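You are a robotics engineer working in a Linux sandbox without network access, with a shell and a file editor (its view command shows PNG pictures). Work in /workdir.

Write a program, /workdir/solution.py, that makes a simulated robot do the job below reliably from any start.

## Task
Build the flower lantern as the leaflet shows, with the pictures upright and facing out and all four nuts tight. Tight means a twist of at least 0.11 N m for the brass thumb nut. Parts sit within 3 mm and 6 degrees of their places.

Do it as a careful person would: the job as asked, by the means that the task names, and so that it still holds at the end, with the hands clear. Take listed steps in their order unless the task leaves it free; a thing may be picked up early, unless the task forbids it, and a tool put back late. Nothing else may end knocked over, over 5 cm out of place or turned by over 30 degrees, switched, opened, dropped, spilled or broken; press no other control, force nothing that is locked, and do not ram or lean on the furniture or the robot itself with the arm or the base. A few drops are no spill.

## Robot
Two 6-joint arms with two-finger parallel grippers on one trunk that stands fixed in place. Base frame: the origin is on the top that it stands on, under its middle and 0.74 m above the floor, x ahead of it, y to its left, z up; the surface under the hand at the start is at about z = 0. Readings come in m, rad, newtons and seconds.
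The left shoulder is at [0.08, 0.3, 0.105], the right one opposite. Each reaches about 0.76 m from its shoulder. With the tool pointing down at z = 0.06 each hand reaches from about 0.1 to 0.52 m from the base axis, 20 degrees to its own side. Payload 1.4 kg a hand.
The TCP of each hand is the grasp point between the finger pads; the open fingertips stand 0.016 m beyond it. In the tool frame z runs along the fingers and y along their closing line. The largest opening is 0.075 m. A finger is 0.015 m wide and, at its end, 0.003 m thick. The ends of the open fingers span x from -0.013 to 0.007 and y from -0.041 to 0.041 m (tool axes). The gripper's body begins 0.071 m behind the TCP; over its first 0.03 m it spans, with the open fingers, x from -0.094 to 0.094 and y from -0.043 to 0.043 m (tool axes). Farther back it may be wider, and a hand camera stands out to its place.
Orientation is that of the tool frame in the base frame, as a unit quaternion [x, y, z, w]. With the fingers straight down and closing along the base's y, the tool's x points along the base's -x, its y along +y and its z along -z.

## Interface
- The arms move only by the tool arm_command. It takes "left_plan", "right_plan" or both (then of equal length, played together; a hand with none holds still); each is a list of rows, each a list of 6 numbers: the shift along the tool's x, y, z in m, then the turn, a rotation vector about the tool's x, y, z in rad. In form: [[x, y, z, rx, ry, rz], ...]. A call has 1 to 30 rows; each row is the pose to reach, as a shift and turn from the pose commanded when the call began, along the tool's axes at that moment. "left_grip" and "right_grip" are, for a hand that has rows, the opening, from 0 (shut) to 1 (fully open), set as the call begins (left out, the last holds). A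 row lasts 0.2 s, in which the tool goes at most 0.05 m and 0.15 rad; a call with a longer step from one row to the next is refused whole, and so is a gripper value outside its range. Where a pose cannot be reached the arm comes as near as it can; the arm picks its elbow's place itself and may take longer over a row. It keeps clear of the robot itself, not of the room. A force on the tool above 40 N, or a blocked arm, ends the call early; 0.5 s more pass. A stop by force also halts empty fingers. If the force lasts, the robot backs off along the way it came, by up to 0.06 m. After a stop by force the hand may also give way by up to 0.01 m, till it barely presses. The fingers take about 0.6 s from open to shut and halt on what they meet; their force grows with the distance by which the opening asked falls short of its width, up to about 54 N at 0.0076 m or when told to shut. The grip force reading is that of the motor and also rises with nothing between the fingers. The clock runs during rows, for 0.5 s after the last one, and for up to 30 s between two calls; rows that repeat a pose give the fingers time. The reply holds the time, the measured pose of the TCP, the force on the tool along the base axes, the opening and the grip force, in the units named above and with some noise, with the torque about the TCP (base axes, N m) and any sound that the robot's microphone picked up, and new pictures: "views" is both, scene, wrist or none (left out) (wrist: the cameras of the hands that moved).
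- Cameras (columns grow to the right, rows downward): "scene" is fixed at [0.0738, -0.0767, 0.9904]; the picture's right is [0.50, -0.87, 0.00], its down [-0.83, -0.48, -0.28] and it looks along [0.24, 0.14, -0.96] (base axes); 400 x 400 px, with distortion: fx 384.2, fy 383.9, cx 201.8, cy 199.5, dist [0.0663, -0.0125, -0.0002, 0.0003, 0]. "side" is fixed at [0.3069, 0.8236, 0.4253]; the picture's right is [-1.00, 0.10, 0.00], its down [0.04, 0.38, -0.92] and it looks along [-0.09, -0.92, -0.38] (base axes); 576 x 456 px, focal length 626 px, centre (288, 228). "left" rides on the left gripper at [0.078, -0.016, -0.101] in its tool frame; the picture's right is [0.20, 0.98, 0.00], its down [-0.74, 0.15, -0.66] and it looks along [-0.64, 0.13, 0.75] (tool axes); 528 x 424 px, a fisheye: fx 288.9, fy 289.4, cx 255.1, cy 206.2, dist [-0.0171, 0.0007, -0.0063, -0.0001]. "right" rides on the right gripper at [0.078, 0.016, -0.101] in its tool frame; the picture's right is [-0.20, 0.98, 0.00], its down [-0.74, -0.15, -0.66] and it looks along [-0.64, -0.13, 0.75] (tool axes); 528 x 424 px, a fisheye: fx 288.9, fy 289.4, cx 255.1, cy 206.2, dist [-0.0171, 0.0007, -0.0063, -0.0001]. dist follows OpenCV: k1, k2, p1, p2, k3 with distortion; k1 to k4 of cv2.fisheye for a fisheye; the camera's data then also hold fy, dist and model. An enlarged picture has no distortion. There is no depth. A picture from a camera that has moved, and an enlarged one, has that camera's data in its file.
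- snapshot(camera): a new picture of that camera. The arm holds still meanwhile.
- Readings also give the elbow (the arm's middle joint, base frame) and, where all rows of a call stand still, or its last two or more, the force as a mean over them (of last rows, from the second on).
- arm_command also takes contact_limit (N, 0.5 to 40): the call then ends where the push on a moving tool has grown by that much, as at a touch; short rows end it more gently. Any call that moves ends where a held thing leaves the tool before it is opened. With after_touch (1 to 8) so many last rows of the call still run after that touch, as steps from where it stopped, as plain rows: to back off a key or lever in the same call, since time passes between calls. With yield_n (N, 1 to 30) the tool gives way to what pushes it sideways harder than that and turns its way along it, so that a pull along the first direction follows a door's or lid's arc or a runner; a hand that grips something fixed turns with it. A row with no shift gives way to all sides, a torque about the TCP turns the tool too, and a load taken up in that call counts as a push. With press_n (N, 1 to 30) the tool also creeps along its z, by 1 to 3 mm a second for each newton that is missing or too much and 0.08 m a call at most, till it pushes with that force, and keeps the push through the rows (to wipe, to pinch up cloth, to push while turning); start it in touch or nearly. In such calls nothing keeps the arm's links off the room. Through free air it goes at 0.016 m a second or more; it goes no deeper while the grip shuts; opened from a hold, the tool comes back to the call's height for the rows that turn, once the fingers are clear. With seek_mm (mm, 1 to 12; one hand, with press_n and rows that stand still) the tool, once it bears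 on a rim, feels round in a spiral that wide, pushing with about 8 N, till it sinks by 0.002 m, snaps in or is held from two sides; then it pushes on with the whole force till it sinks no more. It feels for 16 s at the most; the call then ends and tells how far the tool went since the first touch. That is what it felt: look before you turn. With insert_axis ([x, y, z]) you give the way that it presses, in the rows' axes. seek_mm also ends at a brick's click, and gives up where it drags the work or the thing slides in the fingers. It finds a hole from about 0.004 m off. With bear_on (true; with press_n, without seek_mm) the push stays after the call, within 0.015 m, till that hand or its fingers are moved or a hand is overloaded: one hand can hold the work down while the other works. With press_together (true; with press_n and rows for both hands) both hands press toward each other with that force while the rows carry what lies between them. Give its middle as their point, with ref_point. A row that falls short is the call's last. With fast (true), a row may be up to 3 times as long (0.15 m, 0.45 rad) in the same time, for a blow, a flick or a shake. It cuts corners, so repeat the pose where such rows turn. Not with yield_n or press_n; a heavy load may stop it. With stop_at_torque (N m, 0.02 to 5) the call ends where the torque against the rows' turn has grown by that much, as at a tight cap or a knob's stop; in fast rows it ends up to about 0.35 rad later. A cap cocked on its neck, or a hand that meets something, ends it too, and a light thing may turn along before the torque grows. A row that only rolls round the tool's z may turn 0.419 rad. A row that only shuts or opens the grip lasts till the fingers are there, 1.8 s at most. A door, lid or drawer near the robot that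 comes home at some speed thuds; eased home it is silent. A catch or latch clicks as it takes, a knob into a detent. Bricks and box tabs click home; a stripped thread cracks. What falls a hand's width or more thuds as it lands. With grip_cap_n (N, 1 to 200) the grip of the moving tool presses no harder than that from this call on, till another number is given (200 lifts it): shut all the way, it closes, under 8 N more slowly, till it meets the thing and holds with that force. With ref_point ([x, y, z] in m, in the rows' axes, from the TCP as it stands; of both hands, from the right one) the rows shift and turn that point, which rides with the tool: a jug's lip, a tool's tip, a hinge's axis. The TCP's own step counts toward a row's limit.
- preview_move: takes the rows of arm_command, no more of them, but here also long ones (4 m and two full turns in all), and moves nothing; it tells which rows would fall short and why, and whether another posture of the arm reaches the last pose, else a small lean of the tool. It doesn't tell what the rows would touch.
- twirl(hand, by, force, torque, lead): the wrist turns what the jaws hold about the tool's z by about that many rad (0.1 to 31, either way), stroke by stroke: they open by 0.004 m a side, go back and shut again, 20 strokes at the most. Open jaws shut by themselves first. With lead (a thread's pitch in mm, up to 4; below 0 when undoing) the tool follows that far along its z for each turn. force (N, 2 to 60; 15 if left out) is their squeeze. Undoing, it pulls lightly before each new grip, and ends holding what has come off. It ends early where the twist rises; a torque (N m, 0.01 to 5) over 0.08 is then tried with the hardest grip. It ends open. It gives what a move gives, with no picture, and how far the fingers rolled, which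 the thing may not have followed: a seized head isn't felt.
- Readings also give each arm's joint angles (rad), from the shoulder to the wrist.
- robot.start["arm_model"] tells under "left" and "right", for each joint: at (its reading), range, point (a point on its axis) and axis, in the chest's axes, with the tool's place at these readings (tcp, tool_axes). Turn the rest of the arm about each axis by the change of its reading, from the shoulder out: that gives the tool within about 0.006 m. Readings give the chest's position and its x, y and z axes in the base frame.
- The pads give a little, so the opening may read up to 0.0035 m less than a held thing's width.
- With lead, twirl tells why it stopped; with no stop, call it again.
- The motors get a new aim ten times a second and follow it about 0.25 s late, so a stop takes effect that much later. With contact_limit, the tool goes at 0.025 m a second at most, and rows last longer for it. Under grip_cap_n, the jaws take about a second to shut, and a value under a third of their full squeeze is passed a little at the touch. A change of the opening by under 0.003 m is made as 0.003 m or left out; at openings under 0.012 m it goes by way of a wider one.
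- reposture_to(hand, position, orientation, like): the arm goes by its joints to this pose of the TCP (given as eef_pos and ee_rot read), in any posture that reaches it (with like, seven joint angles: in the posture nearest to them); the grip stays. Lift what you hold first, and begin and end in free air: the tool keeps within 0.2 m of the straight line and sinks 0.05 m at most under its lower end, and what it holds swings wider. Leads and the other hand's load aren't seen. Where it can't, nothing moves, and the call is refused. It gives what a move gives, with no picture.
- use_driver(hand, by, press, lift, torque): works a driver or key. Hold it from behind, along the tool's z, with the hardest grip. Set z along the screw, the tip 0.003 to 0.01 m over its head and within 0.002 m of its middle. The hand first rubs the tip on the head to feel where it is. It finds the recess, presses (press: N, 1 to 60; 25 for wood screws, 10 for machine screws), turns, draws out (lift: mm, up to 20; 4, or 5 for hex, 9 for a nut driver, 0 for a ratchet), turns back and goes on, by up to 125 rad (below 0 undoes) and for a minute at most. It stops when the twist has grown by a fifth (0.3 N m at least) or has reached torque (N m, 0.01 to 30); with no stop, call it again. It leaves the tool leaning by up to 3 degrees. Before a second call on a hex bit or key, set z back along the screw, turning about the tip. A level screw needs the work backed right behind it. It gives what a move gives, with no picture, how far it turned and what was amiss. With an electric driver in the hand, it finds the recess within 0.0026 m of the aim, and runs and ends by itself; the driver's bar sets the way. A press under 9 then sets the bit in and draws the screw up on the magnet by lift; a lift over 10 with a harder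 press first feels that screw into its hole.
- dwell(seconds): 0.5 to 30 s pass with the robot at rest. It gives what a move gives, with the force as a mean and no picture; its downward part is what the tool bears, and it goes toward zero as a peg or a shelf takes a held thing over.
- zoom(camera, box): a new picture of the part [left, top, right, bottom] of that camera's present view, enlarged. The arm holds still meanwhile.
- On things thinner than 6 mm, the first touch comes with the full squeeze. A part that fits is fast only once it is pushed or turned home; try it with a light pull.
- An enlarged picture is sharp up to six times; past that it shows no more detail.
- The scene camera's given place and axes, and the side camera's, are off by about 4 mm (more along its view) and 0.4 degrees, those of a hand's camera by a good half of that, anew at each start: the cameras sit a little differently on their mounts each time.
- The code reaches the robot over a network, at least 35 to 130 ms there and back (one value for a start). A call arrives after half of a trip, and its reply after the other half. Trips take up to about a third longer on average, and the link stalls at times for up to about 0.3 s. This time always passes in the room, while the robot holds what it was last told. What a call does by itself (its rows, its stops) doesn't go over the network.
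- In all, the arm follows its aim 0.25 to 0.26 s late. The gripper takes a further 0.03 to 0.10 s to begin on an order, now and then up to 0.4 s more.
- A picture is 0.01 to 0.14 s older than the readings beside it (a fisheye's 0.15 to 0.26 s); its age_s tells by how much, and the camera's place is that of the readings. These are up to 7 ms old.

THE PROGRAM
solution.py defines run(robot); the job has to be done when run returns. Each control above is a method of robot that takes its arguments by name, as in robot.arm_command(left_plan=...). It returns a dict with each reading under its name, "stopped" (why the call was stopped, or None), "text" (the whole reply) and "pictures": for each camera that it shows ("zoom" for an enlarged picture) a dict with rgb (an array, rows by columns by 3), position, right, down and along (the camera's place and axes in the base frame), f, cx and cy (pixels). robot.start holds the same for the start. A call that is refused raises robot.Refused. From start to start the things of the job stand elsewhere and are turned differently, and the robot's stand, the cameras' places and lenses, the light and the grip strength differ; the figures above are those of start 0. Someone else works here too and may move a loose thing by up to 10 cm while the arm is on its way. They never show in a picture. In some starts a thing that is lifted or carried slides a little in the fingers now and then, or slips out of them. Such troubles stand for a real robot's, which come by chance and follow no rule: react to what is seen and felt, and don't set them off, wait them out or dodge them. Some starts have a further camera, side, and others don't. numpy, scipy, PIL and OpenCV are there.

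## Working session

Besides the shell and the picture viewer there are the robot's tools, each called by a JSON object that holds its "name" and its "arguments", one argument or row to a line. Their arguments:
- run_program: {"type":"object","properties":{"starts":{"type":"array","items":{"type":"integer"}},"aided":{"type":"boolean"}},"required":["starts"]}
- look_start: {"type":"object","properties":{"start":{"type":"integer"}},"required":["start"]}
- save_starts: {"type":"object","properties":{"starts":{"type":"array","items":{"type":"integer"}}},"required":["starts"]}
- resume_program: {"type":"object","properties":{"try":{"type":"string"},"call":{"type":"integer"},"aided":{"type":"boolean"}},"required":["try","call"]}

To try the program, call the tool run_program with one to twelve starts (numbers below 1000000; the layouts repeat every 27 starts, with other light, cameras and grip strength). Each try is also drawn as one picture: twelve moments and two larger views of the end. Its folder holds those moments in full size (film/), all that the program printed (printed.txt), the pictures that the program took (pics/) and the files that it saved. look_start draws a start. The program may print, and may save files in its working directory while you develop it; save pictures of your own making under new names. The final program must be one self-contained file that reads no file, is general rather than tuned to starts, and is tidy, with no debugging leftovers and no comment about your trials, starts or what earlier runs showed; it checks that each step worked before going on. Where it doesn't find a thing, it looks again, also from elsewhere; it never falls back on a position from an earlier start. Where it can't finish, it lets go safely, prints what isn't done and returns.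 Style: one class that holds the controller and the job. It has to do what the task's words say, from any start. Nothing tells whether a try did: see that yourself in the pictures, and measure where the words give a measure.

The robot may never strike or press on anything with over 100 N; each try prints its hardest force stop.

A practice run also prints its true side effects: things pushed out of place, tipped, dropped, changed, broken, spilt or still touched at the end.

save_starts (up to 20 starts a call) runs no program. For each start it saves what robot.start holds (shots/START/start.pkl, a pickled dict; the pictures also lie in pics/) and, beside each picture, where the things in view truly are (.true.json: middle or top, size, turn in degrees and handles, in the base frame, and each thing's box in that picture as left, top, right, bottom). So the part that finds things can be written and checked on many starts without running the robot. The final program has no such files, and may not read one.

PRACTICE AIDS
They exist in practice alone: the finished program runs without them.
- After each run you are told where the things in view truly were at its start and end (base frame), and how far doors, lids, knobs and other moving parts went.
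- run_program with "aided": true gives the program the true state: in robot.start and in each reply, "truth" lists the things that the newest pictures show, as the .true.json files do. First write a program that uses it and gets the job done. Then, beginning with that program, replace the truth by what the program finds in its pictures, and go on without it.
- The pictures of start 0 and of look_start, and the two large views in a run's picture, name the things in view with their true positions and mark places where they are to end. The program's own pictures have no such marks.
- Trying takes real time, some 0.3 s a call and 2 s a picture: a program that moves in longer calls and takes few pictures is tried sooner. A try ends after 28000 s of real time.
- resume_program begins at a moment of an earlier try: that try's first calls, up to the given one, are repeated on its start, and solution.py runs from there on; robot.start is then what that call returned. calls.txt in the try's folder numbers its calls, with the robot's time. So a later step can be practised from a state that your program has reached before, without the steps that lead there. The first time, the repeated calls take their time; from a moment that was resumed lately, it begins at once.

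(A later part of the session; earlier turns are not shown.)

```bash
cd /workdir/dev; cat p2_see.py p3_look.py
```

```text
    # ------------------------------------------------------------------ cameras

    @staticmethod
    def make_view(camera, picture):
        u, _, vt = np.linalg.svd(np.array([picture["right"], picture["down"], picture["along"]], float).T)
        read = pose(picture["position"], u @ vt)
        rgb = cv2.GaussianBlur(np.asarray(picture["rgb"], np.float32), (0, 0), 0.8)
        return Record(camera=camera, rgb=rgb, read=read, pose=read, model=picture.get("model"),
                      dist=picture.get("dist"), f=np.array([picture["f"], picture.get("fy", picture["f"])]),
                      c=np.array([picture["cx"], picture["cy"]]) - 0.5, size=np.array(rgb.shape[1::-1]),
                      fields={}, blockers=[])

    @staticmethod
    def project(view, points):
        p = (np.asarray(points, float) - view.pose[:3, 3]) @ view.pose[:3, :3]
        if view.model == "fisheye":
            angle = np.arctan2(np.linalg.norm(p[..., :2], axis=-1), p[..., 2])[..., None]
            return unit(p[..., :2]) * angle * (1 + view.dist[0] * angle ** 2) * view.f + view.c
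        flat = p[..., :2] / np.maximum(p[..., 2:], 1e-4)
        if view.model:
            flat = flat * (1 + view.dist[0] * np.minimum((flat ** 2).sum(-1, keepdims=True), 1))
        return flat * view.f + view.c

    @staticmethod
    def rays(view, pixels):
        """The directions, in the camera's axes, of pixels of an enlarged picture."""
        flat = (np.asarray(pixels, float) - view.c) / view.f
        return unit(np.concatenate([flat, np.ones_like(flat[..., :1])], -1))

    def on_level(self, view, pixels, z):
        rays = self.rays(view, pixels) @ view.pose[:3, :3].T
        return view.pose[:3, 3] + rays * (z - view.pose[2, 3]) / np.minimum(rays[..., 2:], -1e-3)

    @staticmethod
    def sample(image, pixels):
        pixels = np.asarray(pixels, np.float32)
        return cv2.remap(image, pixels if pixels.ndim == 3 else pixels[None], None, cv2.INTER_LINEAR,
                         borderMode=cv2.BORDER_REPLICATE)

    @staticmethod
    def is_green(rgb):
        r, g, b = np.moveaxis(rgb + 4, -1, 0)
        return (g > 1.2 * r) & (g > 1.02 * b) & (b > 0.85 * r)

    # ------------------------------------------------------------------ a camera's place, from the mat's grid

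    def grid_points(self, view):
        """Rays to points on the grid's lines, and for each the mat's axis that its line crosses."""
        green = self.is_green(cv2.GaussianBlur(view.rgb, (0, 0), 1.0))
        green = cv2.erode(green.astype(np.uint8), np.ones((5, 5), np.uint8), borderValue=0)
        rows, columns = np.nonzero(green[::6, ::6])
        pixels, axes = [np.zeros((0, 2))], [np.zeros(0, int)]
        seen = place(inverse(self.mat), self.on_level(view, np.c_[columns, rows] * 6, MAT_TOP))[:, :2]
        seen = seen[(abs(seen) < MAT_HALF + 0.03).all(1)]
        if len(seen) > 30 and np.ptp(seen, axis=0).min() > 0.01:
            grey, step = np.log(view.rgb.sum(-1) + 20), 0.4 * MM
            for axis in (0, 1):
                def pixel(a, b):
                    return self.project(view, self.mat[:3, 3] + a[..., None] * self.mat[:3, axis]
                                        + b[..., None] * self.mat[:3, 1 - axis]).astype(np.float32)
                across = np.arange(seen[:, axis].min(), seen[:, axis].max(), step)
                along = np.arange(seen[:, 1 - axis].min(), seen[:, 1 - axis].max(), MM)
                flat = pixel(*np.meshgrid(across, along))
                free = cv2.erode(cv2.remap(green, flat, None, cv2.INTER_NEAREST), np.ones((7, 11), np.uint8),
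                                 borderValue=0)[::4] > 0
                level = cv2.blur(self.sample(grey, flat), (1, 7))[::4]
                level = ndimage.gaussian_filter1d(level, 1.3, axis=1)
                left, right = level - np.roll(level, 4, 1), level - np.roll(level, -4, 1)
                ridge = left + right
                i, j = np.nonzero((free & (np.minimum(left, right) > 0.012)
                                   & (ridge == cv2.dilate(ridge, np.ones((1, 41), np.uint8))))[:, 1:-1])
                a, b, c = ridge[i, j], ridge[i, j + 1], ridge[i, j + 2]
                pixels.append(pixel(across[j + 1] + 0.5 * step * (a - c) / np.minimum(a - 2 * b + c, -1e-6), along[::4][i]))
                axes.append(np.full(len(i), axis))
        return self.rays(view, np.concatenate(pixels)), np.concatenate(axes)

    def grid_misfit(self, camera, rays, axes):
        """How far each grid point lies from its line, the change of that with the camera's pose, and its range."""
        directions, across = rays @ camera[:3, :3].T, self.mat[:3, :3].T[axes]
        reach = directions * (camera[2, 3] - MAT_TOP) / np.maximum(-directions[:, 2:], 1e-3)
        coordinate = ((camera[:3, 3] + reach - self.mat[:3, 3]) * across).sum(1) + axes * PITCH / 2
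        index = np.floor(coordinate / PITCH)
        odd = np.where(axes == 0, np.isin(index, ODD_LINES[0]), np.isin(index, ODD_LINES[1]))
        slope = across - np.outer((directions * across).sum(1) / np.minimum(directions[:, 2], -1e-3), Z)
        return (coordinate - (index + 0.5) * PITCH + (odd - 0.5) * 0.48 * MM, np.c_[slope, np.cross(reach, slope)],
                np.linalg.norm(reach, axis=1) * np.linalg.norm(slope, axis=1))

    def fit_grid(self, view, prior):
        """The camera's pose that puts the grid points on the lines, with its information matrix; or None."""
        rays, axes = self.grid_points(view)
        if min(np.sum(axes == 0), np.sum(axes == 1)) < 8 or len(axes) < 40:
            return None
        some = self.rng.permutation(len(axes))[:240]
        count = int(np.clip(2e7 * np.trace(prior[3:, 3:]) - 200, 1, 12000))
        steps = self.rng.normal(size=(count, 6)) @ np.linalg.cholesky(prior).T
        steps[0] = 0
        turned = Rotation.from_rotvec(steps[:, 3:]).as_matrix().transpose(0, 2, 1)
        directions = (rays[some] @ view.pose[:3, :3].T @ turned @ self.mat[:3, :3]).astype(np.float32)
        phase = (directions[:, np.arange(len(some)), axes[some]] / np.maximum(-directions[..., 2], 0.05)
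                 * (view.pose[2, 3] + steps[:, 2:3] - MAT_TOP).astype(np.float32) * np.float32(2 * np.pi / PITCH))
        member = np.eye(2)[axes[some]]
        order = np.argsort(-np.hypot(np.cos(phase) @ member, np.sin(phase) @ member).sum(1))
        best, hold = None, np.linalg.inv(prior) / 25
        for step in steps[order[:4]]:
            camera = nudge(view.pose, step)
            wave = np.exp(2j * np.pi * self.grid_misfit(camera, rays, axes)[0] / PITCH) @ np.eye(2)[axes]
            camera[:3, 3] -= self.mat[:3, :2] @ np.angle(wave) * PITCH / (2 * np.pi)
            for width in np.array([3, 2, 1.5, 1, 0.7, 0.5, 0.4, 0.3, 0.3]) * MM:
                misfit, slope, distance = self.grid_misfit(camera, rays, axes)
                noise = np.hypot(0.25 * distance / view.f[0], 0.05 * MM)
                weight = (1 + (misfit / np.maximum(width, 2 * noise)) ** 2) ** -2 / noise ** 2
                information = slope.T @ (slope * weight[:, None])
                camera = nudge(camera, -np.linalg.solve(information + hold, slope.T @ (weight * misfit)))
            share = np.mean(abs(misfit) < np.minimum(3 * noise, 1.2 * MM))
            if share > 0.6 and (best is None or share > best.share):
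                best = Record(pose=camera, information=information / 4, share=share)
        if best:
            lines = np.round((best.pose[:3, 3] - view.pose[:3, 3]) @ self.mat[:3, :2] / PITCH)
            best.pose[:3, 3] -= self.mat[:3, :2] @ lines * PITCH
        return best

    # ------------------------------------------------------------------ a part's place, from its edges

    @staticmethod
    def hidden(eye, points, blockers):
        """Which points lie behind or in one of the blockers: each a pose, the planes of a solid and a margin."""
        covered = np.zeros(len(points), bool)
        for at, planes, margin in blockers:
            normals = planes[:, :3] @ at[:3, :3].T
            start = normals @ (eye - at[:3, 3]) + planes[:, 3] - margin
            rate = (points - eye) @ normals.T + 1e-12
            cut = -start / rate
            enter, leave = np.where(rate < 0, cut, 0).max(1), np.where(rate > 0, cut, 9).min(1)
            covered |= (enter < leave) & (leave > 0) & (enter < 1 - 2.5 * MM / np.linalg.norm(points - eye, axis=1))
        return covered

    def outline(self, view, edges, at, blockers=None):
        """A shape's edge samples in a view: which show, their pixels, normals and motion with the pose."""
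        eye, axes = view.pose[:3, 3], at[:3, :3].T
        points, along, face_a, face_b = place(at, edges[:, :3]), *(edges[:, i:i + 3] @ axes for i in (3, 6, 9))
        sight = eye - points
        sees_a, sees_b = [(unit(sight) * face).sum(1) for face in (face_a, face_b)]
        is_barrel, outward = ~edges[:, 6:9].any(1), unit(np.cross(along, sight))
        sign = np.where(is_barrel, edges[:, 11], np.sign((outward * (face_a + face_b)).sum(1)))
        bulge = np.where((~is_barrel & (np.minimum(sees_a, sees_b) > 0))[:, None], unit(face_a + face_b), outward * sign[:, None])
        points = points + edges[:, 12:] * (bulge - (face_a + face_b) * ~is_barrel[:, None])
        pixels = self.project(view, points)
        local = (points - eye) @ view.pose[:3, :3]
        depth = np.maximum(local[:, 2], 1e-3)
        shift = (view.pose[:3, :2].T - (local[:, :2] / depth[:, None])[..., None] * view.pose[:3, 2]) * (view.f[0] / depth)[:, None, None]
        tangent = (shift @ along[..., None])[..., 0]
        scale = view.f[0] / depth
        shows = ((is_barrel | (np.maximum(sees_a, sees_b) > 0.1)) & (depth > 0.02) & (np.linalg.norm(tangent, axis=1) > 0.25 * scale)
                 & (pixels > 3).all(1) & (pixels < view.size - 4).all(1))
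        if blockers and shows.any():
            shows[shows] = ~self.hidden(eye, points[shows], blockers)
        return Record(shows=shows, points=points, pixels=pixels, normals=unit(tangent[:, ::-1] * [1, -1]), scale=scale,
                      motion=np.concatenate([shift, np.cross((points - at[:3, 3])[:, None], shift)], -1))

    @staticmethod
    def edge_field(view, blur):
        """Thin edges as vectors of twice their direction, blurred so that a clear edge still peaks at about 1."""
        if 0 not in view.fields:
            dx, dy = [cv2.Sobel(view.rgb, cv2.CV_32F, i, 1 - i) / 8 for i in (1, 0)]
            tensor = cv2.GaussianBlur(np.dstack([(dx * dx - dy * dy).sum(-1), (2 * dx * dy).sum(-1)]), (0, 0), 0.8)
            size = np.sqrt(np.hypot(tensor[..., 0], tensor[..., 1])) + 1e-6
            angle = 0.5 * np.arctan2(tensor[..., 1], tensor[..., 0])
            here = np.dstack(np.meshgrid(*[np.arange(n, dtype=np.float32) for n in view.size]))
            across = np.dstack([np.cos(angle), np.sin(angle)])
            crest = np.all([size >= cv2.remap(size, here + s * across, None, cv2.INTER_LINEAR) for s in (1, -1)], axis=0)
            view.grain = float(np.median(size))
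            floor = 3.5 * view.grain + 0.008 * view.rgb.sum(-1)
            view.fields[0] = tensor * (crest / (size ** 2 + floor ** 2))[..., None]
        if blur not in view.fields:
            field = cv2.GaussianBlur(view.fields[0], (0, 0), blur) * 2.5 * blur
            view.fields[blur] = field / np.maximum(np.hypot(field[..., :1], field[..., 1:]), 1)
        return view.fields[blur]

    def search(self, views, edges, at, prior, blockers):
        """The pose within the prior whose edges meet the most edges in the pictures, by annealed sampling."""
        root, seen = np.linalg.cholesky(prior), []
        for view, blocking in zip(views, blockers):
            trace = self.outline(view, edges, at, blocking)
            some = self.rng.permutation(np.flatnonzero(trace.shows))[:220]
            if len(some) > 5:
                (nx, ny), motion = trace.normals[some].T, trace.motion[some] @ root
                seen.append((view, trace.pixels[some], motion, np.c_[nx * nx - ny * ny, 2 * nx * ny].astype(np.float32),
                             np.sqrt((motion ** 2).sum((1, 2)).mean())))
        if not seen:
            return at
        kept, width, widest = np.zeros((1, 6)), 1.3, max(entry[4] for entry in seen)
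        while True:
            count = 1500 if len(kept) == 1 else 500
            draws = np.r_[kept, kept[self.rng.integers(len(kept), size=count)] + width * self.rng.normal(size=(count, 6))]
            score = 0
            for view, pixels, motion, double, extent in seen:
                field = self.edge_field(view, min((1.2, 2.0, 3.5, 6.0), key=lambda b: abs(b - 0.25 * width * extent)))
                moved = pixels + (draws @ motion.reshape(-1, 6).T).reshape(len(draws), -1, 2)
                score = score + np.maximum((self.sample(field, moved) * double).sum(-1), 0).sum(1)
            score = score / sum(len(entry[1]) for entry in seen) - 0.004 * (draws ** 2).sum(1)
            kept, width = draws[np.argsort(-score)[:25]], width * 0.55
            if width * widest < 1.0:
                return nudge(at, root @ kept[0])

    def match(self, view, trace, reach):
        """For the samples that show: the offset in pixels to the nearest clear edge, and how clear it is."""
        self.edge_field(view, 0)
        pixels, normals = trace.pixels[trace.shows], trace.normals[trace.shows]
        offsets = np.arange(-reach - 2, reach + 2.1, 0.5)
        track = pixels[:, None] + offsets[:, None] * normals[:, None]
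        rows = [self.sample(view.rgb, track + s * normals[:, None, ::-1] * [1, -1]) for s in (-1.5, 0, 1.5)]
        profile = sum(rows) / 3
        across = np.linalg.norm(profile[:, 3:] - profile[:, :-3], axis=-1) / 1.5
        along = np.linalg.norm(rows[0] - rows[2], axis=-1)[:, 2:-1] / 3
        floor = 2.5 * view.grain + 0.005 * profile.sum(-1)[:, 2:-1]
        clear = (across ** 2 / (across ** 2 + floor ** 2) * (across > 1.5 * along))[:, 1:-1]
        a, b, c = across[:, :-2], across[:, 1:-1], across[:, 2:]
        where = offsets[2:-3] + 0.25 + 0.25 * (a - c) / np.minimum(a - 2 * b + c, -1e-6)
        peak = (b >= a) & (b > c) & (b > 0.25 * b.max(1, keepdims=True))
        pick = np.arange(len(b)), np.argmax(peak * clear * np.exp(-0.5 * np.minimum((where / reach) ** 2, 50)), axis=1)
        return np.clip(where[pick], -20, 20), (peak * clear)[pick]

    def fit_edges(self, views, edges, at, prior, blockers, coarse=True):
        """Fits a shape's pose to the pictures: the pose, its covariance and the share of its edges that were met."""
        mean, hold = at, np.linalg.inv(prior)
        if coarse:
            at = self.search(views, edges, at, prior, blockers)
        showing = [self.outline(view, edges, at, blocking).shows for view, blocking in zip(views, blockers)]
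        for reach in (4.0, 3.0, 2.5, 2.0, 2.0, 2.0):
            information, pull, met = hold.copy(), hold @ gap(at, mean), [np.zeros(0)]
            for view, shows in zip(views, showing):
                trace = self.outline(view, edges, at)
                trace.shows &= shows
                if trace.shows.any():
                    offset, clear = self.match(view, trace, reach)
                    noise = np.hypot(0.35, 0.08 * MM * trace.scale[trace.shows])
                    weight = clear ** 2 / (1 + (offset / (0.75 * reach * noise)) ** 2) ** 2 / (2 * noise) ** 2
                    slope = (trace.normals[trace.shows, None] @ trace.motion[trace.shows])[:, 0]
                    information += slope.T @ (slope * weight[:, None])
                    pull += slope.T @ (weight * offset)
                    met.append((clear > 0.4) & (abs(offset) < 0.4 + 1.6 * noise))
            at = nudge(at, np.linalg.solve(information, pull))
        met = np.concatenate(met)
        return Record(pose=at, cov=np.linalg.inv(information), count=len(met), share=met.sum() / max(len(met), 12))

    # ------------------------------------------------------------------ looking

    def zoom(self, lens, points):
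        """An enlarged picture that shows some points, as far as the camera sees them; or None."""
        pixels = self.project(lens, points)
        low, high = np.clip(pixels.min(0) - 4, 0, lens.size), np.clip(pixels.max(0) + 4, 0, lens.size)
        if (high - low).min() < 6:
            return None
        side = np.clip((high - low).max(), lens.size.max() / 6, 330)
        corner = np.clip((low + high - side) / 2, 0.5, lens.size - side - 0.5)
        reply = self.robot.zoom(camera=lens.camera, box=[*corner.tolist(), *(corner + side).tolist()])
        return self.make_view(lens.camera, reply["pictures"]["zoom"])

    def look(self, arm, *subjects):
        """Pictures from a hand's camera: a wide one that places it on the grid, and one of each set of points."""
        time.sleep(0.25)
        lens = arm.lens
        lens.pose = self.eye(arm)
        spots = place(self.mat, MAT_SPOTS)
        pixels = self.project(lens, spots)
        spots = spots[((pixels > [60, 0]) & (pixels < lens.size - [60, 100])).all(1)]
        spots = spots[~self.hidden(lens.pose[:3, 3], spots, self.blockers(arm))]
        spots = spots[np.argsort(np.linalg.norm(spots - lens.pose[:3, 3], axis=1))[:120]]
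        wide = self.zoom(lens, spots) if len(spots) > 5 else None
        views = [view for view in [wide] + [self.zoom(lens, points) for points in subjects] if view]
        if not views:
            return []
        arm.looks += 1
        arm.mount = nudge(arm.mount, gap(arm.mount, inverse(arm.read) @ views[0].read) / arm.looks)
        self.set_reading(arm, views[0].read @ inverse(arm.mount))
        if wide:
            wide.pose, prior = self.eye(arm), self.eye_cov(arm) + spread(0.1 * MM, 0.03 * DEG)
            fit = self.fit_grid(wide, prior)
            if fit and not arm.anchored:
                fit = self.anchor(arm, wide, fit)
            if fit:
                miss = gap(wide.pose, fit.pose)
                if miss @ inverse(prior + inverse(fit.information + np.eye(6))) @ miss > 25:
                    arm.cov[PLAY, PLAY] += np.eye(6) * (0.3 * DEG) ** 2
                self.learn(arm, fit.pose, fit.information)
        for view in views:
            view.pose = self.eye(arm)
        return views

    def anchor(self, arm, view, fit):
        """Settles which lines of the grid a camera sees, by the edges of the mat and of the things on it."""
        shapes = [(MAT_EDGES, self.mat)] + [(thing.shape.edges, thing.pose) for thing in self.things]
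        guess, scores = view.pose, []
        for cells in itertools.product(range(-2, 3), repeat=2):
            view.pose, met = pose(self.mat[:3, :2] @ cells * PITCH) @ fit.pose, 0
            for edges, at in shapes:
                trace = self.outline(view, edges, at)
                if trace.shows.any():
                    nx, ny = trace.normals[trace.shows].T
                    field = self.sample(self.edge_field(view, 2.0), trace.pixels[trace.shows])[0]
                    met += np.sum(np.maximum((field * np.c_[nx * nx - ny * ny, 2 * nx * ny]).sum(1), 0) - 0.1)
            scores.append((met, view.pose))
        (second, _), (best, fit.pose) = sorted(scores, key=lambda score: score[0])[-2:]
        view.pose, arm.anchored = guess, best > 1.15 * second + 10
        return fit if arm.anchored else None

    def blockers(self, arm, skip=()):
        """The solids that may hide something from a camera: the things, and a hand's own fingers."""
        tool = self.tool(arm) if arm else None
        solids = [(tool @ arm.in_hand if arm and thing is arm.held else thing.pose, planes, 0.5 * MM)
                  for thing in self.things if not any(thing is other for other in skip) for planes in thing.shape.solids]
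        if arm:
            solids += [(tool, planes, 1.5 * MM) for planes in gripper_shape(arm.side, round(arm.opening / MM)).solids[:5]]
        return solids

    def fit(self, thing, views, at, prior, edges=None, coarse=True):
        """Fits a thing's edges in the pictures, starting from a pose."""
        blockers = [self.blockers(self.arms.get(view.camera), [thing]) for view in views]
        return self.fit_edges(views, thing.shape.edges if edges is None else edges, at, prior, blockers, coarse)

    def vantages(self, arm, points):
        """Poses, in no order, from which a hand's camera looks at one of some points."""
        count, radial = 400, points - FOOT * [1, arm.side, 1]
        pick = self.rng.integers(len(points), size=count)
        tools = leaning([0, 0, 0], np.arctan2(radial[pick, 1], radial[pick, 0]) + self.rng.uniform(-1.1, 1.1, count),
                        self.rng.uniform(0.0, 0.6, count)) @ spin(0, self.rng.uniform(-0.25, 0.25, count))
        tools[:, :3, 3] = points[pick] - np.einsum("nij,nj->ni", tools[:, :3, :3], arm.mount[:3, 3] + np.outer(
            self.rng.uniform(0.17, 0.36, count), unit(np.array([-0.33, 0, 0.94]))))
        cloud = self.obstacles()
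        return [tool for tool in tools[self.slack(self.aim(arm, tools)) > 0.07]
                if self.hand_clearance(arm, tool[None], cloud, FULL_OPENING) > 0.025]

    def calibrate(self, arm):
        """Learns an arm's errors from views of the mat out of postures that differ widely."""
        spots = place(self.mat, MAT_SPOTS[(abs(MAT_SPOTS[:, :2]) < MAT_HALF - 0.05).all(1)])
        spots = spots[np.argsort(np.linalg.norm(spots - FOOT * [1, arm.side, 1], axis=1))[:130]]
        tools = np.array([tool for tool in self.vantages(arm, spots) if tool[2, 3] > 0.19])
        angles, done = self.aim(arm, tools), []
        for attempt in range(12):
            if done:
                index = np.argmax(np.linalg.norm((angles[:, None] - done) * [2, 1, 1, 2, 2, 1], axis=2).min(1))
            else:
                index = np.argsort(np.linalg.norm(angles - np.median(angles, 0), axis=1))[attempt]
            self.travel(arm, tools[index], FULL_OPENING)
            self.look(arm)
            if arm.anchored:
                done.append(angles[index])
            if len(done) == 7:
                return
        raise Trouble(f"the {arm.name} camera cannot be placed on the mat's grid")

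    def rise(self):
        """Lifts both hands straight out of whatever they start among."""
        for arm in self.arms.values():
            at = self.tool(arm)
            lifted = pose(Z * max(0.0, min(0.03, 0.145 - at[2, 3]))) @ at
            high = leaning([*at[:2, 3], 0.23], np.arctan2(-at[1, 0], -at[0, 0]), 27 * DEG)
            self.follow(arm, np.clip(self.aim(arm, np.r_[line(at, lifted, 0.03), line(lifted, high, 0.03)]), Q_MIN, Q_MAX),
                        hold=0, width=FULL_OPENING)
```

```bash
cd /workdir/dev; cat p4_plan.py p5_job.py
```

```text
    # ------------------------------------------------------------------ planning

    def loose(self, kind):
        return [thing for thing in self.things if thing.kind == kind and thing.state == "loose"]

    def placed(self, kind=None):
        return [thing for thing in self.things if thing.state == "placed" and kind in (None, thing.kind)]

    def free_seats(self, kind):
        """Where the missing parts of a kind belong, in the frame of the lantern's base."""
        top = POCKET_FLOOR + POST_H
        first = dict(candle=pose(Z * RECESS_FLOOR), post=pose([SPAN / 2, SPAN / 2, POCKET_FLOOR]),
                     panel=pose([0, -SPAN / 2, PLATE]), frame=pose(Z * top),
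                     nut=pose([SPAN / 2, SPAN / 2, top + FRAME_T]), roof=pose(Z * (top + FRAME_T - LIP_H)))[kind]
        return np.array([seat for seat in spin(2, np.arange(COUNTS[kind]) * np.pi / 2) @ first
                         if all(np.linalg.norm((seat - part.seat)[:3, 3]) > 0.01 for part in self.placed(kind))])

    def free_spots(self, thing):
        """Some places on the mat with the most room for setting a thing down."""
        spots = place(self.mat, MAT_SPOTS[(abs(MAT_SPOTS[:, :2]) < MAT_HALF - 0.025).all(1)])
        cloud = self.obstacles([thing])
        room = np.minimum(KDTree(cloud[:, :2]).query(spots[:, :2])[0], 0.06)
        far = np.linalg.norm(spots - self.base.pose[:3, 3], axis=1)
        return np.array([pose(spot) for spot in spots[np.argsort(0.1 * far + 0.1 * spots[:, 0] - room)[:30:2]]])

    @staticmethod
    def above(arm, tools, height):
        """Poses over some others, the fingertips straight up, the hand leaning outward as the wrist needs it."""
        tips = tools[..., :3, 3] + tools[..., :3, 2] * FINGER_END
        outward = unit((tips - FOOT * [1, arm.side, 1]) * [1, 1, 0])
        lean = Rotation.from_rotvec(np.cross(outward, Z).reshape(-1, 3) * 2.0 * height).as_matrix().reshape(*tips.shape, 3)
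        raised = tools.copy()
        raised[..., :3, :3] = lean @ tools[..., :3, :3]
        raised[..., :3, 3] = tips + Z * height - raised[..., :3, 2] * FINGER_END
        return raised

    def strain(self, arm, tools, rise=0.0, drop=0.0):
        """A cost for coming down to poses, empty or with a part: low where the joints are well within their ranges."""
        q = self.aim(arm, np.array([tools, self.above(arm, pose(Z * drop) @ tools, rise)]))
        slack = self.slack(q).min(0)
        return np.where(slack > 0.025, 0.06 / (abs(slack) + 0.02) + 0.25 * abs(q[0, ..., 5]) + 0.4 * (not arm.anchored), np.inf)

    def crowding(self, arm, tool, top, cloud, width):
        """A cost for how near an open hand comes to things between two poses."""
        room = self.hand_clearance(arm, np.r_[[tool], line(tool, top, 0.012)], cloud, width)
        return max(0.0, 0.006 / room - 0.75) if room > 0.002 else np.inf

    def plan(self, thing, starts, ends, drop, grasps, costs, start_costs=0.0, end_costs=0.0):
        """The best way to bring a thing from one of some like poses to one of some others; or None."""
        how, options = HANDLING[thing.kind], []
        for arm in self.arms.values():
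            take = self.strain(arm, starts @ grasps[:, None], how.rise) + start_costs
            give = self.strain(arm, ends @ grasps[:, None], drop=drop) + end_costs
            total = costs[:, None, None] + take[:, :, None] + give[:, None]
            options += [(total[g, s, e], arm.name, g, s, e) for g, s, e in np.argwhere(np.isfinite(total))]
        cloud, best = self.obstacles([thing]), None

        @functools.lru_cache(maxsize=None)
        def crowding(name, g, index, giving):
            arm, tool = self.arms[name], (ends if giving else starts)[index] @ grasps[g]
            if giving:
                return self.crowding(arm, tool, pose(Z * drop) @ tool, cloud, how.width + ROOM)
            return self.crowding(arm, tool, self.above(arm, tool, how.rise), cloud, how.gape)

        for cost, name, g, s, e in sorted(options):
            if best and cost >= best.cost:
                break
            for index, giving in ((s, False), (e, True)):
                cost += crowding(name, g, index, giving) if np.isfinite(cost) else 0
            if cost < (best.cost if best else np.inf):
                best = Record(cost=cost, thing=thing, arm=self.arms[name], grasp=grasps[g], start=starts[s], end=ends[e])
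        return best

    def plan_upright(self, thing, goals, drop):
        """The best way to bring a thing that stands upright to one of some poses; or None."""
        how = HANDLING[thing.kind]
        ends = (goals[:, None] @ how.turns).reshape(-1, 4, 4)
        starts = (level(thing.pose) if thing.kind == "panel" else thing.pose) @ how.turns
        plan = self.plan(thing, starts, ends, drop, how.grasps, how.costs)
        if thing.kind == "nut" and (not plan or plan.cost > 3.5):
            askew = [pose(Z * (NUT_MIDDLE + MM), X * angle * DEG) @ pose(-Z * NUT_MIDDLE) for angle in (0, 7, -7, 14, -14)]
            plan = self.plan(thing, np.concatenate([starts @ tilt for tilt in askew]), ends, drop, how.grasps, how.costs,
                             np.repeat([0, 0.7, 0.7, 1.6, 1.6], len(starts)))
        return plan

    def plan_seating(self, thing):
        return self.plan_upright(thing, self.base.pose @ self.free_seats(thing.kind), HANDLING[thing.kind].drop)

    def plan_tipping(self, nut):
        """The best way to tip a nut a quarter turn toward upright, or else to lay it where that can be done; or None.

        The hand leans one way as it takes the nut and the other way as it lets go; the nut falls the last degrees.
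        """
        def grasps(tilt, leans):
            return inverse(resting("nut", tilt)) @ np.array([
                grasp((0.0025 * (lean < -20), 0), heading * DEG, lean * DEG, 0.002) for heading, lean in leans])

        how, cloud = HANDLING["nut"], self.obstacles([nut])
        tipping, plain = [(0, -38), (180, 45)], list(itertools.product((0, 180), range(-20, 35, 10)))
        tilt = np.pi if tilt_of(nut.pose) > 135 * DEG else np.pi / 2
        floor = pose([*place(nut.pose, Z * NUT_MIDDLE)[:2], self.floor(nut.pose[:3, 3])])
        headings = how.turns if tilt == np.pi else spin(2, [np.arctan2(nut.pose[1, 2], nut.pose[0, 2])])
        starts, spots = floor @ headings @ resting("nut", tilt), (self.free_spots(nut)[:, None] @ how.turns).reshape(-1, 4, 4)
        next_time = np.full(len(spots), np.inf)
        for arm, held in itertools.product(self.arms.values(), grasps(np.pi / 2, tipping)):
            tools = spots @ resting("nut", np.pi / 2) @ held
            costs = self.strain(arm, tools, how.rise)
            for i in np.flatnonzero(costs < np.minimum(next_time, 2)):
                if self.clearance([(gripper_shape(arm.side, 40), tools[i:i + 1])], cloud, floor=False) > 0.012:
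                    next_time[i] = costs[i]
        return (self.plan(nut, starts, pose(Z * 0.002) @ spots @ resting("nut", tilt - 83 * DEG), 0.03, grasps(tilt, tipping),
                          np.zeros(2), end_costs=next_time if tilt == np.pi else 0.0)
                or self.plan(nut, starts, spots @ resting("nut", tilt), 0.03, grasps(tilt, plain), np.zeros(len(plain)),
                             end_costs=next_time))

    def plan_steering(self, part):
        """How best to move the lantern, by a part of it, so that it suits the next part; or None.

        For a panel it is turned till its empty sides can be reached; from any other part it is drawn away.
        """
        middle, turning = self.base.pose[:3, 3], part.kind == "panel"
        shifts = np.array(list(itertools.product(*[np.arange(-12, 13) * 0.005] * 2, [0])))
        cloud = place(inverse(self.base.pose), self.obstacles([self.base, *self.placed()]))[:, :2]
        room = KDTree(cloud).query(shifts[:, :2], p=2 if turning else np.inf)[0] - BASE * (0.71 if turning else 0.5)
        centres = place(level(self.base.pose), shifts)
        room = np.minimum(room, (MAT_HALF - 0.07 - abs(place(inverse(self.mat), centres)[:, :2])).min(1))
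        others = np.array([thing.pose[:3, 3] for thing in (self.loose("nut") if turning else []) + [part]])
        apart = np.minimum(np.linalg.norm(centres[:, None] - others, axis=2), 0.15).min(1)
        centre = centres[np.argmax(np.minimum(room, 0.008) + 0.3 * apart - 0.04 * np.linalg.norm(shifts, axis=1) - 0.03 * centres[:, 0])]
        half = 20 * turning
        bases = pose(centre) @ spin(2, np.arange(-half, half + 1) * 10 * DEG) @ pose(-middle) @ self.base.pose
        costs = 0.02 * abs(np.arange(-half, half + 1))
        if turning:
            how = HANDLING["panel"]
            tools = bases[:, None, None] @ self.free_seats("panel")[:, None] @ how.grasps
            seating = np.min([(self.strain(arm, tools, drop=how.drop) + self.strain(arm, level(part.pose) @ how.grasps, how.rise)
                               + how.costs).min(2) for arm in self.arms.values()], axis=0)
            costs = costs + np.minimum(seating, seating.min() + 4).sum(1)
        best = None
        for handle, arm in itertools.product(self.placed("frame") or self.placed("panel") or self.placed("post"), self.arms.values()):
            how, cloud = HANDLING[handle.kind], self.obstacles([handle])
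            grasps = (how.turns[:, None] @ how.grasps).reshape(-1, 4, 4)
            strain = self.strain(arm, bases[:, None] @ handle.on_base @ grasps, how.rise)
            strain[half] = np.maximum(strain[half], self.strain(arm, handle.pose @ grasps, how.rise))
            worst = np.r_[np.maximum.accumulate(strain[half::-1])[:0:-1], np.maximum.accumulate(strain[half:])]
            total = costs[:, None] + 0.4 * (worst + np.tile(how.costs, len(how.turns))) + 1.5 * (not arm.anchored)
            for g in np.argsort(total.min(0)):
                end, tool = np.argmin(total[:, g]), handle.pose @ grasps[g]
                if total[end, g] >= (best.cost if best else np.inf):
                    break
                cost = total[end, g] + self.crowding(arm, tool, self.above(arm, tool, how.rise), cloud, how.gape)
                if cost < (best.cost if best else np.inf):
                    best = Record(cost=cost, thing=handle, arm=arm, grasp=grasps[g], start=handle.pose,
                                  bases=bases[np.linspace(half, end, abs(end - half) + 1).round().astype(int)])
        return best

    def plan_stroke(self, arm, axis):
        """The longest clockwise turn of the tool round a nut on its rod that the arm can make, as a row of poses."""
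        radial, best = axis - FOOT * [1, arm.side, 1], []
        headings = np.arctan2(radial[1], radial[0]) + np.arange(120, -121, -5) * DEG
        for lean in range(0, 34, 3):
            tools = pose(axis) @ spin(2, headings) @ grasp((0, 0), 0, lean * DEG, 0.0045)
            runs, count = ndimage.label(self.slack(self.aim(arm, tools)) > 0.035)
            best = max([best] + [tools[runs == run + 1] for run in range(count)], key=len)
        return best

    # ------------------------------------------------------------------ keeping track of things

    def move_lantern(self, at):
        self.base.pose = at
        for part in self.placed():
            part.pose = at @ part.on_base

    def refit(self, arm, thing, views, doubt, at=None):
        """Locates a thing anew, within some doubt of where it was. Returns whether it was seen there."""
        at = thing.pose if at is None else at
        fit = self.fit(thing, views, at, doubt + carried(self.eye_cov(arm), (at - self.eye(arm))[:3, 3]))
        if fit.share >= SEEN:
            thing.pose = fit.pose
            if thing.state == "placed":
                thing.on_base = inverse(self.base.pose) @ fit.pose
        return fit.share >= SEEN

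    def refit_lantern(self, arm, views, shift=0.001):
        """Locates the lantern anew by its base and, once that is on, its frame. Returns whether it was seen."""
        seen = False
        for part in self.placed("frame") + [self.base]:
            on_base = inverse(self.base.pose) @ part.pose
            standing = pose([*self.base.pose[:2, 3], MAT_TOP], Z * yaw_of(self.base.pose)) @ on_base
            for doubt in [0.4 * MM] if seen else [shift, shift + 0.004]:
                if self.refit(arm, part, views, flat(doubt, doubt / 0.06), standing):
                    part.on_base, seen = on_base, True
                    self.move_lantern(part.pose @ inverse(on_base))
                    break
        return seen

    def view_lantern(self, arm, *subjects, shift=0.001):
        """Looks at the lantern and at some points, and locates it. Returns the pictures."""
        views = self.look(arm, *subjects or [place(self.base.pose, prism(square(BASE), 0, ROD_TOP))])
        if not self.refit_lantern(arm, views, shift):
            raise Trouble("the lantern is not where it was")
        return views

    def holds(self, arm):
        return arm.held is not None and arm.opening > HANDLING[arm.held.kind].width * 0.8 - MM

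    def held_pose(self, arm):
        return self.tool(arm) @ arm.in_hand

    def refit_held(self, arm, views):
        """Measures how the held thing lies in the fingers, where it may have slid."""
        if not self.holds(arm):
            raise Trouble(f"the {arm.held.kind} has left the fingers")
        tool, best = self.tool(arm), None
        for slide in (1, 7):
            doubt = carried(spread(np.array([slide, 1, slide]) * 0.6 * MM, np.array([0.4, 0.7 * slide, 0.4]) * DEG, tool),
                            self.held_pose(arm)[:3, 3] - place(tool, Z * 0.005))
            fit = self.fit(arm.held, views, self.held_pose(arm), doubt)
            best = fit if best is None or fit.share > best.share + 0.05 else best
            if best.share > 0.68:
                break
        if best.share < 0.3:
            raise Trouble(f"the {arm.held.kind} is not seen in the fingers")
        arm.in_hand = inverse(tool) @ best.pose

    # ------------------------------------------------------------------ taking and letting go

    def park(self, arm):
        """Takes a hand out of the way of the other one and of the scene camera."""
        if abs(arm.q - PARKED).max() > 0.1:
            self.travel(arm, self.tool(arm, PARKED))

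    def call_up(self, arm):
        """Makes an arm the one that works."""
        self.park(next(other for other in self.arms.values() if other is not arm))
        if not arm.anchored:
            self.calibrate(arm)

    def take(self, plan):
        """Comes down on a thing, located once more from close by, and grips it."""
        arm, thing, how = plan.arm, plan.thing, HANDLING[plan.thing.kind]
        self.call_up(arm)
        in_stand = thing.kind == "panel" and thing.state == "loose"
        self.travel(arm, pose(-0.04 * in_stand * thing.pose[:3, 1]) @ self.above(arm, plan.start @ plan.grasp, how.rise), how.gape)
        offset, corners = inverse(thing.pose) @ plan.start, place(thing.pose, thing.shape.corners)
        if thing.state == "placed":
            self.view_lantern(arm)
        elif not self.relocate(arm, thing, self.look(arm, corners)):
            raise Trouble(f"the {thing.kind} is not where it was")
        start = level(thing.pose) if in_stand else thing.pose @ offset
        target = start @ plan.grasp
        self.settle(arm, self.above(arm, target, how.rise), np.array([2, 2, 4]) * MM)
        self.glide(arm, target, stride=0.01, hold=0)
        self.settle(arm, target, np.array([0.8, 0.8, 1.2]) * MM, tries=5)
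        at = inverse(self.tool(arm)) @ start
        self.grip(arm, 0, how.force, rows=4)
        arm.held, arm.in_hand = thing, centred(at, plan.grasp)
        if not self.holds(arm):
            raise Trouble(f"the {thing.kind} was missed")

    def lift(self, arm):
        """Lifts what a hand has taken clear of where it stood."""
        arm.held.state = "held"
        self.glide(arm, self.above(arm, self.tool(arm), 0.025))
        if not self.holds(arm):
            raise Trouble(f"the {arm.held.kind} has left the fingers")

    def release(self, arm, rise=True):
        """Opens the fingers and rises from what they held."""
        how, arm.held = HANDLING[arm.held.kind], None
        self.grip(arm, how.width + ROOM)
        if rise:
            self.glide(arm, self.above(arm, self.tool(arm), how.rise))

    def relocate(self, arm, thing, views):
        """Locates a loose thing from close by. Returns whether it was seen."""
        doubt = flat(0.004, 3 * DEG)
        if thing.kind == "panel":
            doubt = spread([0.003, 0.003, 0.3 * MM], np.array([2, 0.2, 2]) * DEG, thing.pose)
        elif thing.kind == "roof":
            doubt = spread([0.004, 0.004, 0.001], np.array([2, 2, 3]) * DEG)
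        elif thing.kind in ("nut", "candle"):
            doubt = flat(0.004, 0.1 * DEG if abs(thing.pose[2, 2]) > 0.7 else 8 * DEG)
        return self.refit(arm, thing, views, doubt)

    def set_aside(self, plan):
        """Takes a loose thing and sets it down as planned."""
        arm, thing = plan.arm, plan.thing
        self.take(plan)
        self.lift(arm)
        self.travel(arm, pose(Z * 0.03) @ plan.end @ inverse(arm.in_hand))
        self.refit_held(arm, self.look(arm, place(self.held_pose(arm), thing.shape.corners)))
        self.lower(arm, plan.end, 0, stride=0.008)
        self.settle(arm, plan.end @ inverse(arm.in_hand), np.array([3, 3, 1]) * MM, tries=3)
        thing.pose, thing.state = self.held_pose(arm), "loose"
        self.release(arm)
        if thing.kind == "nut":
            floor = pose([*place(thing.pose, Z * NUT_MIDDLE)[:2], MAT_TOP], Z * np.arctan2(-thing.pose[0, 1], thing.pose[1, 1]))
            thing.pose = floor @ resting("nut", np.round(tilt_of(thing.pose) / (np.pi / 2)) * np.pi / 2)

    def steer(self, plan):
        """Slides the lantern over the mat, holding it by one of its parts."""
        arm, handle = plan.arm, plan.thing
        self.take(plan)
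        self.glide(arm, *(plan.bases @ handle.on_base @ inverse(arm.in_hand)), stride=0.008)
        self.move_lantern(level(self.held_pose(arm) @ inverse(handle.on_base)))
        self.release(arm)
        self.view_lantern(arm, shift=0.003)

    # ------------------------------------------------------------------ fitting parts into the lantern

    def sight(self, arm, seat):
        """Measures the held part and its seat in the same pictures. Returns the seat's pose."""
        part = arm.held
        corners = place(self.held_pose(arm), part.shape.corners)
        views = self.view_lantern(arm, np.r_[corners, corners - Z * 0.025])
        self.refit_held(arm, views)
        goal = self.base.pose @ seat
        if part.kind == "panel":
            posts = sorted(self.placed("post"), key=lambda post: np.linalg.norm(post.pose[:3, 3] - goal[:3, 3]))[:2]
            ends = []
            for post in posts:
                self.refit(arm, post, views, flat(0.4 * MM, DEG), self.base.pose @ post.seat)
                inward = max((X, Y, -X, -Y), key=lambda axis: (post.pose[:3, :3] @ axis) @ (goal - post.pose)[:3, 3])
                ends.append(place(post.pose, inward * (CORE + POST) / 4 + Z * POST_H))
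            along = (ends[1] - ends[0]) * np.sign((ends[1] - ends[0]) @ goal[:3, 0])
            goal = pose([*np.mean(ends, 0)[:2], goal[2, 3]], Z * np.arctan2(along[1], along[0]))
        return goal

    def lower(self, arm, goal, height, **options):
        """Moves the held part to a height over a goal."""
        self.glide(arm, pose(Z * height) @ goal @ inverse(arm.in_hand), **options)

    def enter(self, arm, way, points, within):
        """Lines some points of the held part up at the first pose of a way, and follows it. Returns how far they lag."""
        way, points = way @ inverse(arm.in_hand), place(arm.in_hand, points)
        self.settle(arm, way[0], np.array(within) * MM, points, way[0] @ arm.in_hand)
        self.glide(arm, *way[1:], stride=0.003, lead=0.8)
        return (place(self.tool(arm), points) - place(way[-1], points))[:, 2].max()

    def pass_gate(self, arm, goal, gate):
        """Lowers the held part into a mouth that lies at some height over its goal. Returns whether it went in."""
        kind, how = arm.held.kind, HANDLING[arm.held.kind]
        if kind != "panel":
            points = prism(square(SPAN), 0, 0)[::2] if kind == "frame" else [0 * Z]
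            way, within = np.array([pose(Z * (gate + 0.0025)), pose(Z * (gate - 0.0055))]) @ goal, 0.5 * how.play / MM
            return self.enter(arm, way, points, (within, within, 1.5)) < 0.003 + 0.1 * how.rest
        side = np.sign(arm.in_hand[0, 0])
        corner = X * side * PANEL / 2

        def tilted(*stops):
            return np.array([goal @ pose(corner + X * side * out * MM + Z * (gate - depth * MM), Y * side * tilt * DEG)
                             @ pose(-corner) for tilt, out, depth in stops])

        return (self.enter(arm, tilted((6, -1.5, -2.5), (6, -1.5, 5.5)), [corner], (1, 0.25, 1.5)) < 0.003 and
                self.enter(arm, tilted((6, -0.5, 5.5), (6, 2, 6), (2, 2, 7), (0, 1, 8)), [-corner], (2, 0.3, 1.5)) < 0.003)

    def sink(self, arm, goal, *heights):
        """Lets the held part down by stages to some heights over its goal. Returns whether it followed."""
        for height in heights:
            self.lower(arm, goal, height, stride=0.008)
            if self.stopped or (self.held_pose(arm) - goal)[2, 3] > max(height, 0) + 0.004:
                return False
        return True

    def insert(self, arm, seat):
        """Carries the held part over its seat and down into it, looking before each mouth and at the end."""
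        part, how = arm.held, HANDLING[arm.held.kind]
        self.travel(arm, pose(Z * how.drop) @ self.base.pose @ seat @ inverse(arm.in_hand))
        for _ in range(12):
            goal = self.sight(arm, seat)
            off = place(self.held_pose(arm), part.shape.corners) - place(goal, part.shape.corners)
            height = off[:, 2].max()
            if height < how.rest + 0.002 and np.linalg.norm(off[:, :2].mean(0)) < 0.003:
                return
            gates = [gate for gate in how.gates if gate < height + 0.0025]
            if not gates:
                self.lower(arm, goal, how.rest - 0.004)
            elif not (self.pass_gate(arm, goal, gates[0]) and (gates[0] < 0.01 or self.sink(
                    arm, goal, *[gates[0] - 0.018] * (gates[0] > 0.03), gates[1] + 0.005 if gates[1:] else -0.001))):
                self.lower(arm, goal, gates[0] + 0.007, stride=0.005)
        raise Trouble(f"the {part.kind} does not go into its place")

    def install(self, plan):
        """Takes a part, puts it in its seat, lets go and checks that it is there."""
        arm, part, how = plan.arm, plan.thing, HANDLING[plan.thing.kind]
        seat = inverse(self.base.pose) @ plan.end
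        self.take(plan)
        self.lift(arm)
        self.insert(arm, seat)
        part.state, part.seat, part.on_base = "placed", seat, pose(Z * how.rest) @ seat
        self.move_lantern(self.base.pose)
        self.release(arm, rise=part.kind != "nut")
        views = self.view_lantern(arm, place(part.pose, part.shape.corners))
        if not self.refit(arm, part, views, spread(0.7 * MM, DEG)):
            raise Trouble(f"the {part.kind} is not seen in its place")

    # ------------------------------------------------------------------ the nuts

    def swing(self, arm, tools, width):
        """Sets the fingers and then swings the tool briskly through some poses."""
        q = self.aim(arm, tools)
        q += arm.bias + STICTION * np.tanh(np.diff(np.r_[[arm.q], q], axis=0) / 0.01)
        self.send(arm, np.r_[[arm.command], self.forward(arm, np.clip(q, Q_MIN, Q_MAX))], width, fast=True, grip_cap_n=200)

    def tighten(self, arm, tools, press):
        """Turns a seated nut with the hardest grip, pressing the lantern onto the mat. Returns the greatest twist."""
        self.grip(arm, 0, rows=3)
        inward = unit((self.base.pose - tools[0])[:3, 3] * [1, 1, 0])
        start, axis, twists = self.tool(arm), pose(place(tools[0], [-0.001, 0, 0.011])), [0.0]
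        for angle in np.arange(0, 50, 5) * DEG:
            q = self.aim(arm, axis @ spin(2, -angle) @ inverse(axis) @ start)
            slope = np.array([gap(self.forward(arm, q), self.forward(arm, q + step)) for step in 1e-5 * np.eye(6)]) / 1e-5
            q += slope[:, :3] @ (press * (0.1 * inward - Z)) / STIFFNESS
            self.follow(arm, [np.clip(q, Q_MIN, Q_MAX)], hold=0)
            twists.append(abs((q - arm.q)[5]) * STIFFNESS[5])
            if twists[-1] > TWIST_AIM or (max(twists) > 0.1 and twists[-1] < max(twists[:-1]) - 0.01):
                break
        self.follow(arm, [arm.q])
        self.grip(arm, 2 * NUT + 0.009)
        return max(twists)

    def screw(self, arm, nut):
        """Runs a nut down its rod, stroke by stroke, and tightens it."""
        wide, tries, turned = 2 * NUT + 0.009, 0, 0.0
        while turned < 3 * NUT_START / THREAD_PITCH * 2 * np.pi and tries < 4:
            views = self.view_lantern(arm, place(nut.pose, nut.shape.corners), shift=0.0015)
            rod = self.base.pose @ nut.seat
            guess = pose(Z * np.clip((nut.pose - rod)[2, 3], 0, NUT_START)) @ rod
            if not self.refit(arm, nut, views, spread([0.2 * MM, 0.2 * MM, MM], 0.1 * DEG), guess):
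                raise Trouble("a nut is not seen on its rod")
            height = max((nut.pose - rod)[2, 3], 0.0)
            tools = self.plan_stroke(arm, rod[:3, 3] + Z * height)
            if len(tools) < 14:
                raise Trouble("a nut cannot be turned where it is")
            angle = (len(tools) - 1) * 5 * DEG
            pitch = THREAD_PITCH * angle / (2 * np.pi)
            rows = tools[np.linspace(0, len(tools) - 1, int(angle / 0.39) + 2).round().astype(int)]
            if np.linalg.norm((self.tool(arm) - tools[0])[:3, 3]) > 0.03:
                self.travel(arm, pose(Z * 0.005) @ tools[len(tools) // 2], wide)
            self.glide(arm, *rows[:np.argmin([np.linalg.norm(gap(self.tool(arm), row)) for row in rows]) + 1][::-1], width=wide)
            strokes = min(int(np.ceil(height / pitch + 0.3)), int(0.0019 / pitch)) if height > 0.25 * MM or not tries else 0
            for stroke in range(1, strokes + 1):
                rows = pose(-Z * pitch * (stroke * pitch < height)) @ rows
                self.swing(arm, rows[1:], 2 * NUT - 0.0037)
                self.swing(arm, rows[-2::-1], wide)
            turned += strokes * angle
            nut.on_base = pose(Z * max(height - strokes * pitch, 0)) @ nut.seat
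            self.move_lantern(self.base.pose)
            if height < 0.4 * MM:
                tries += 1
                self.settle(arm, rows[1], np.array([0.7, 0.7, 1.5]) * MM, tries=4)
                nut.twist = self.tighten(arm, rows[1:], 10 + 2 * tries)
                if nut.twist > TWIST_ENOUGH:
                    self.glide(arm, self.above(arm, self.tool(arm), 0.03))
                    return
        raise Trouble("a nut does not become tight")
```

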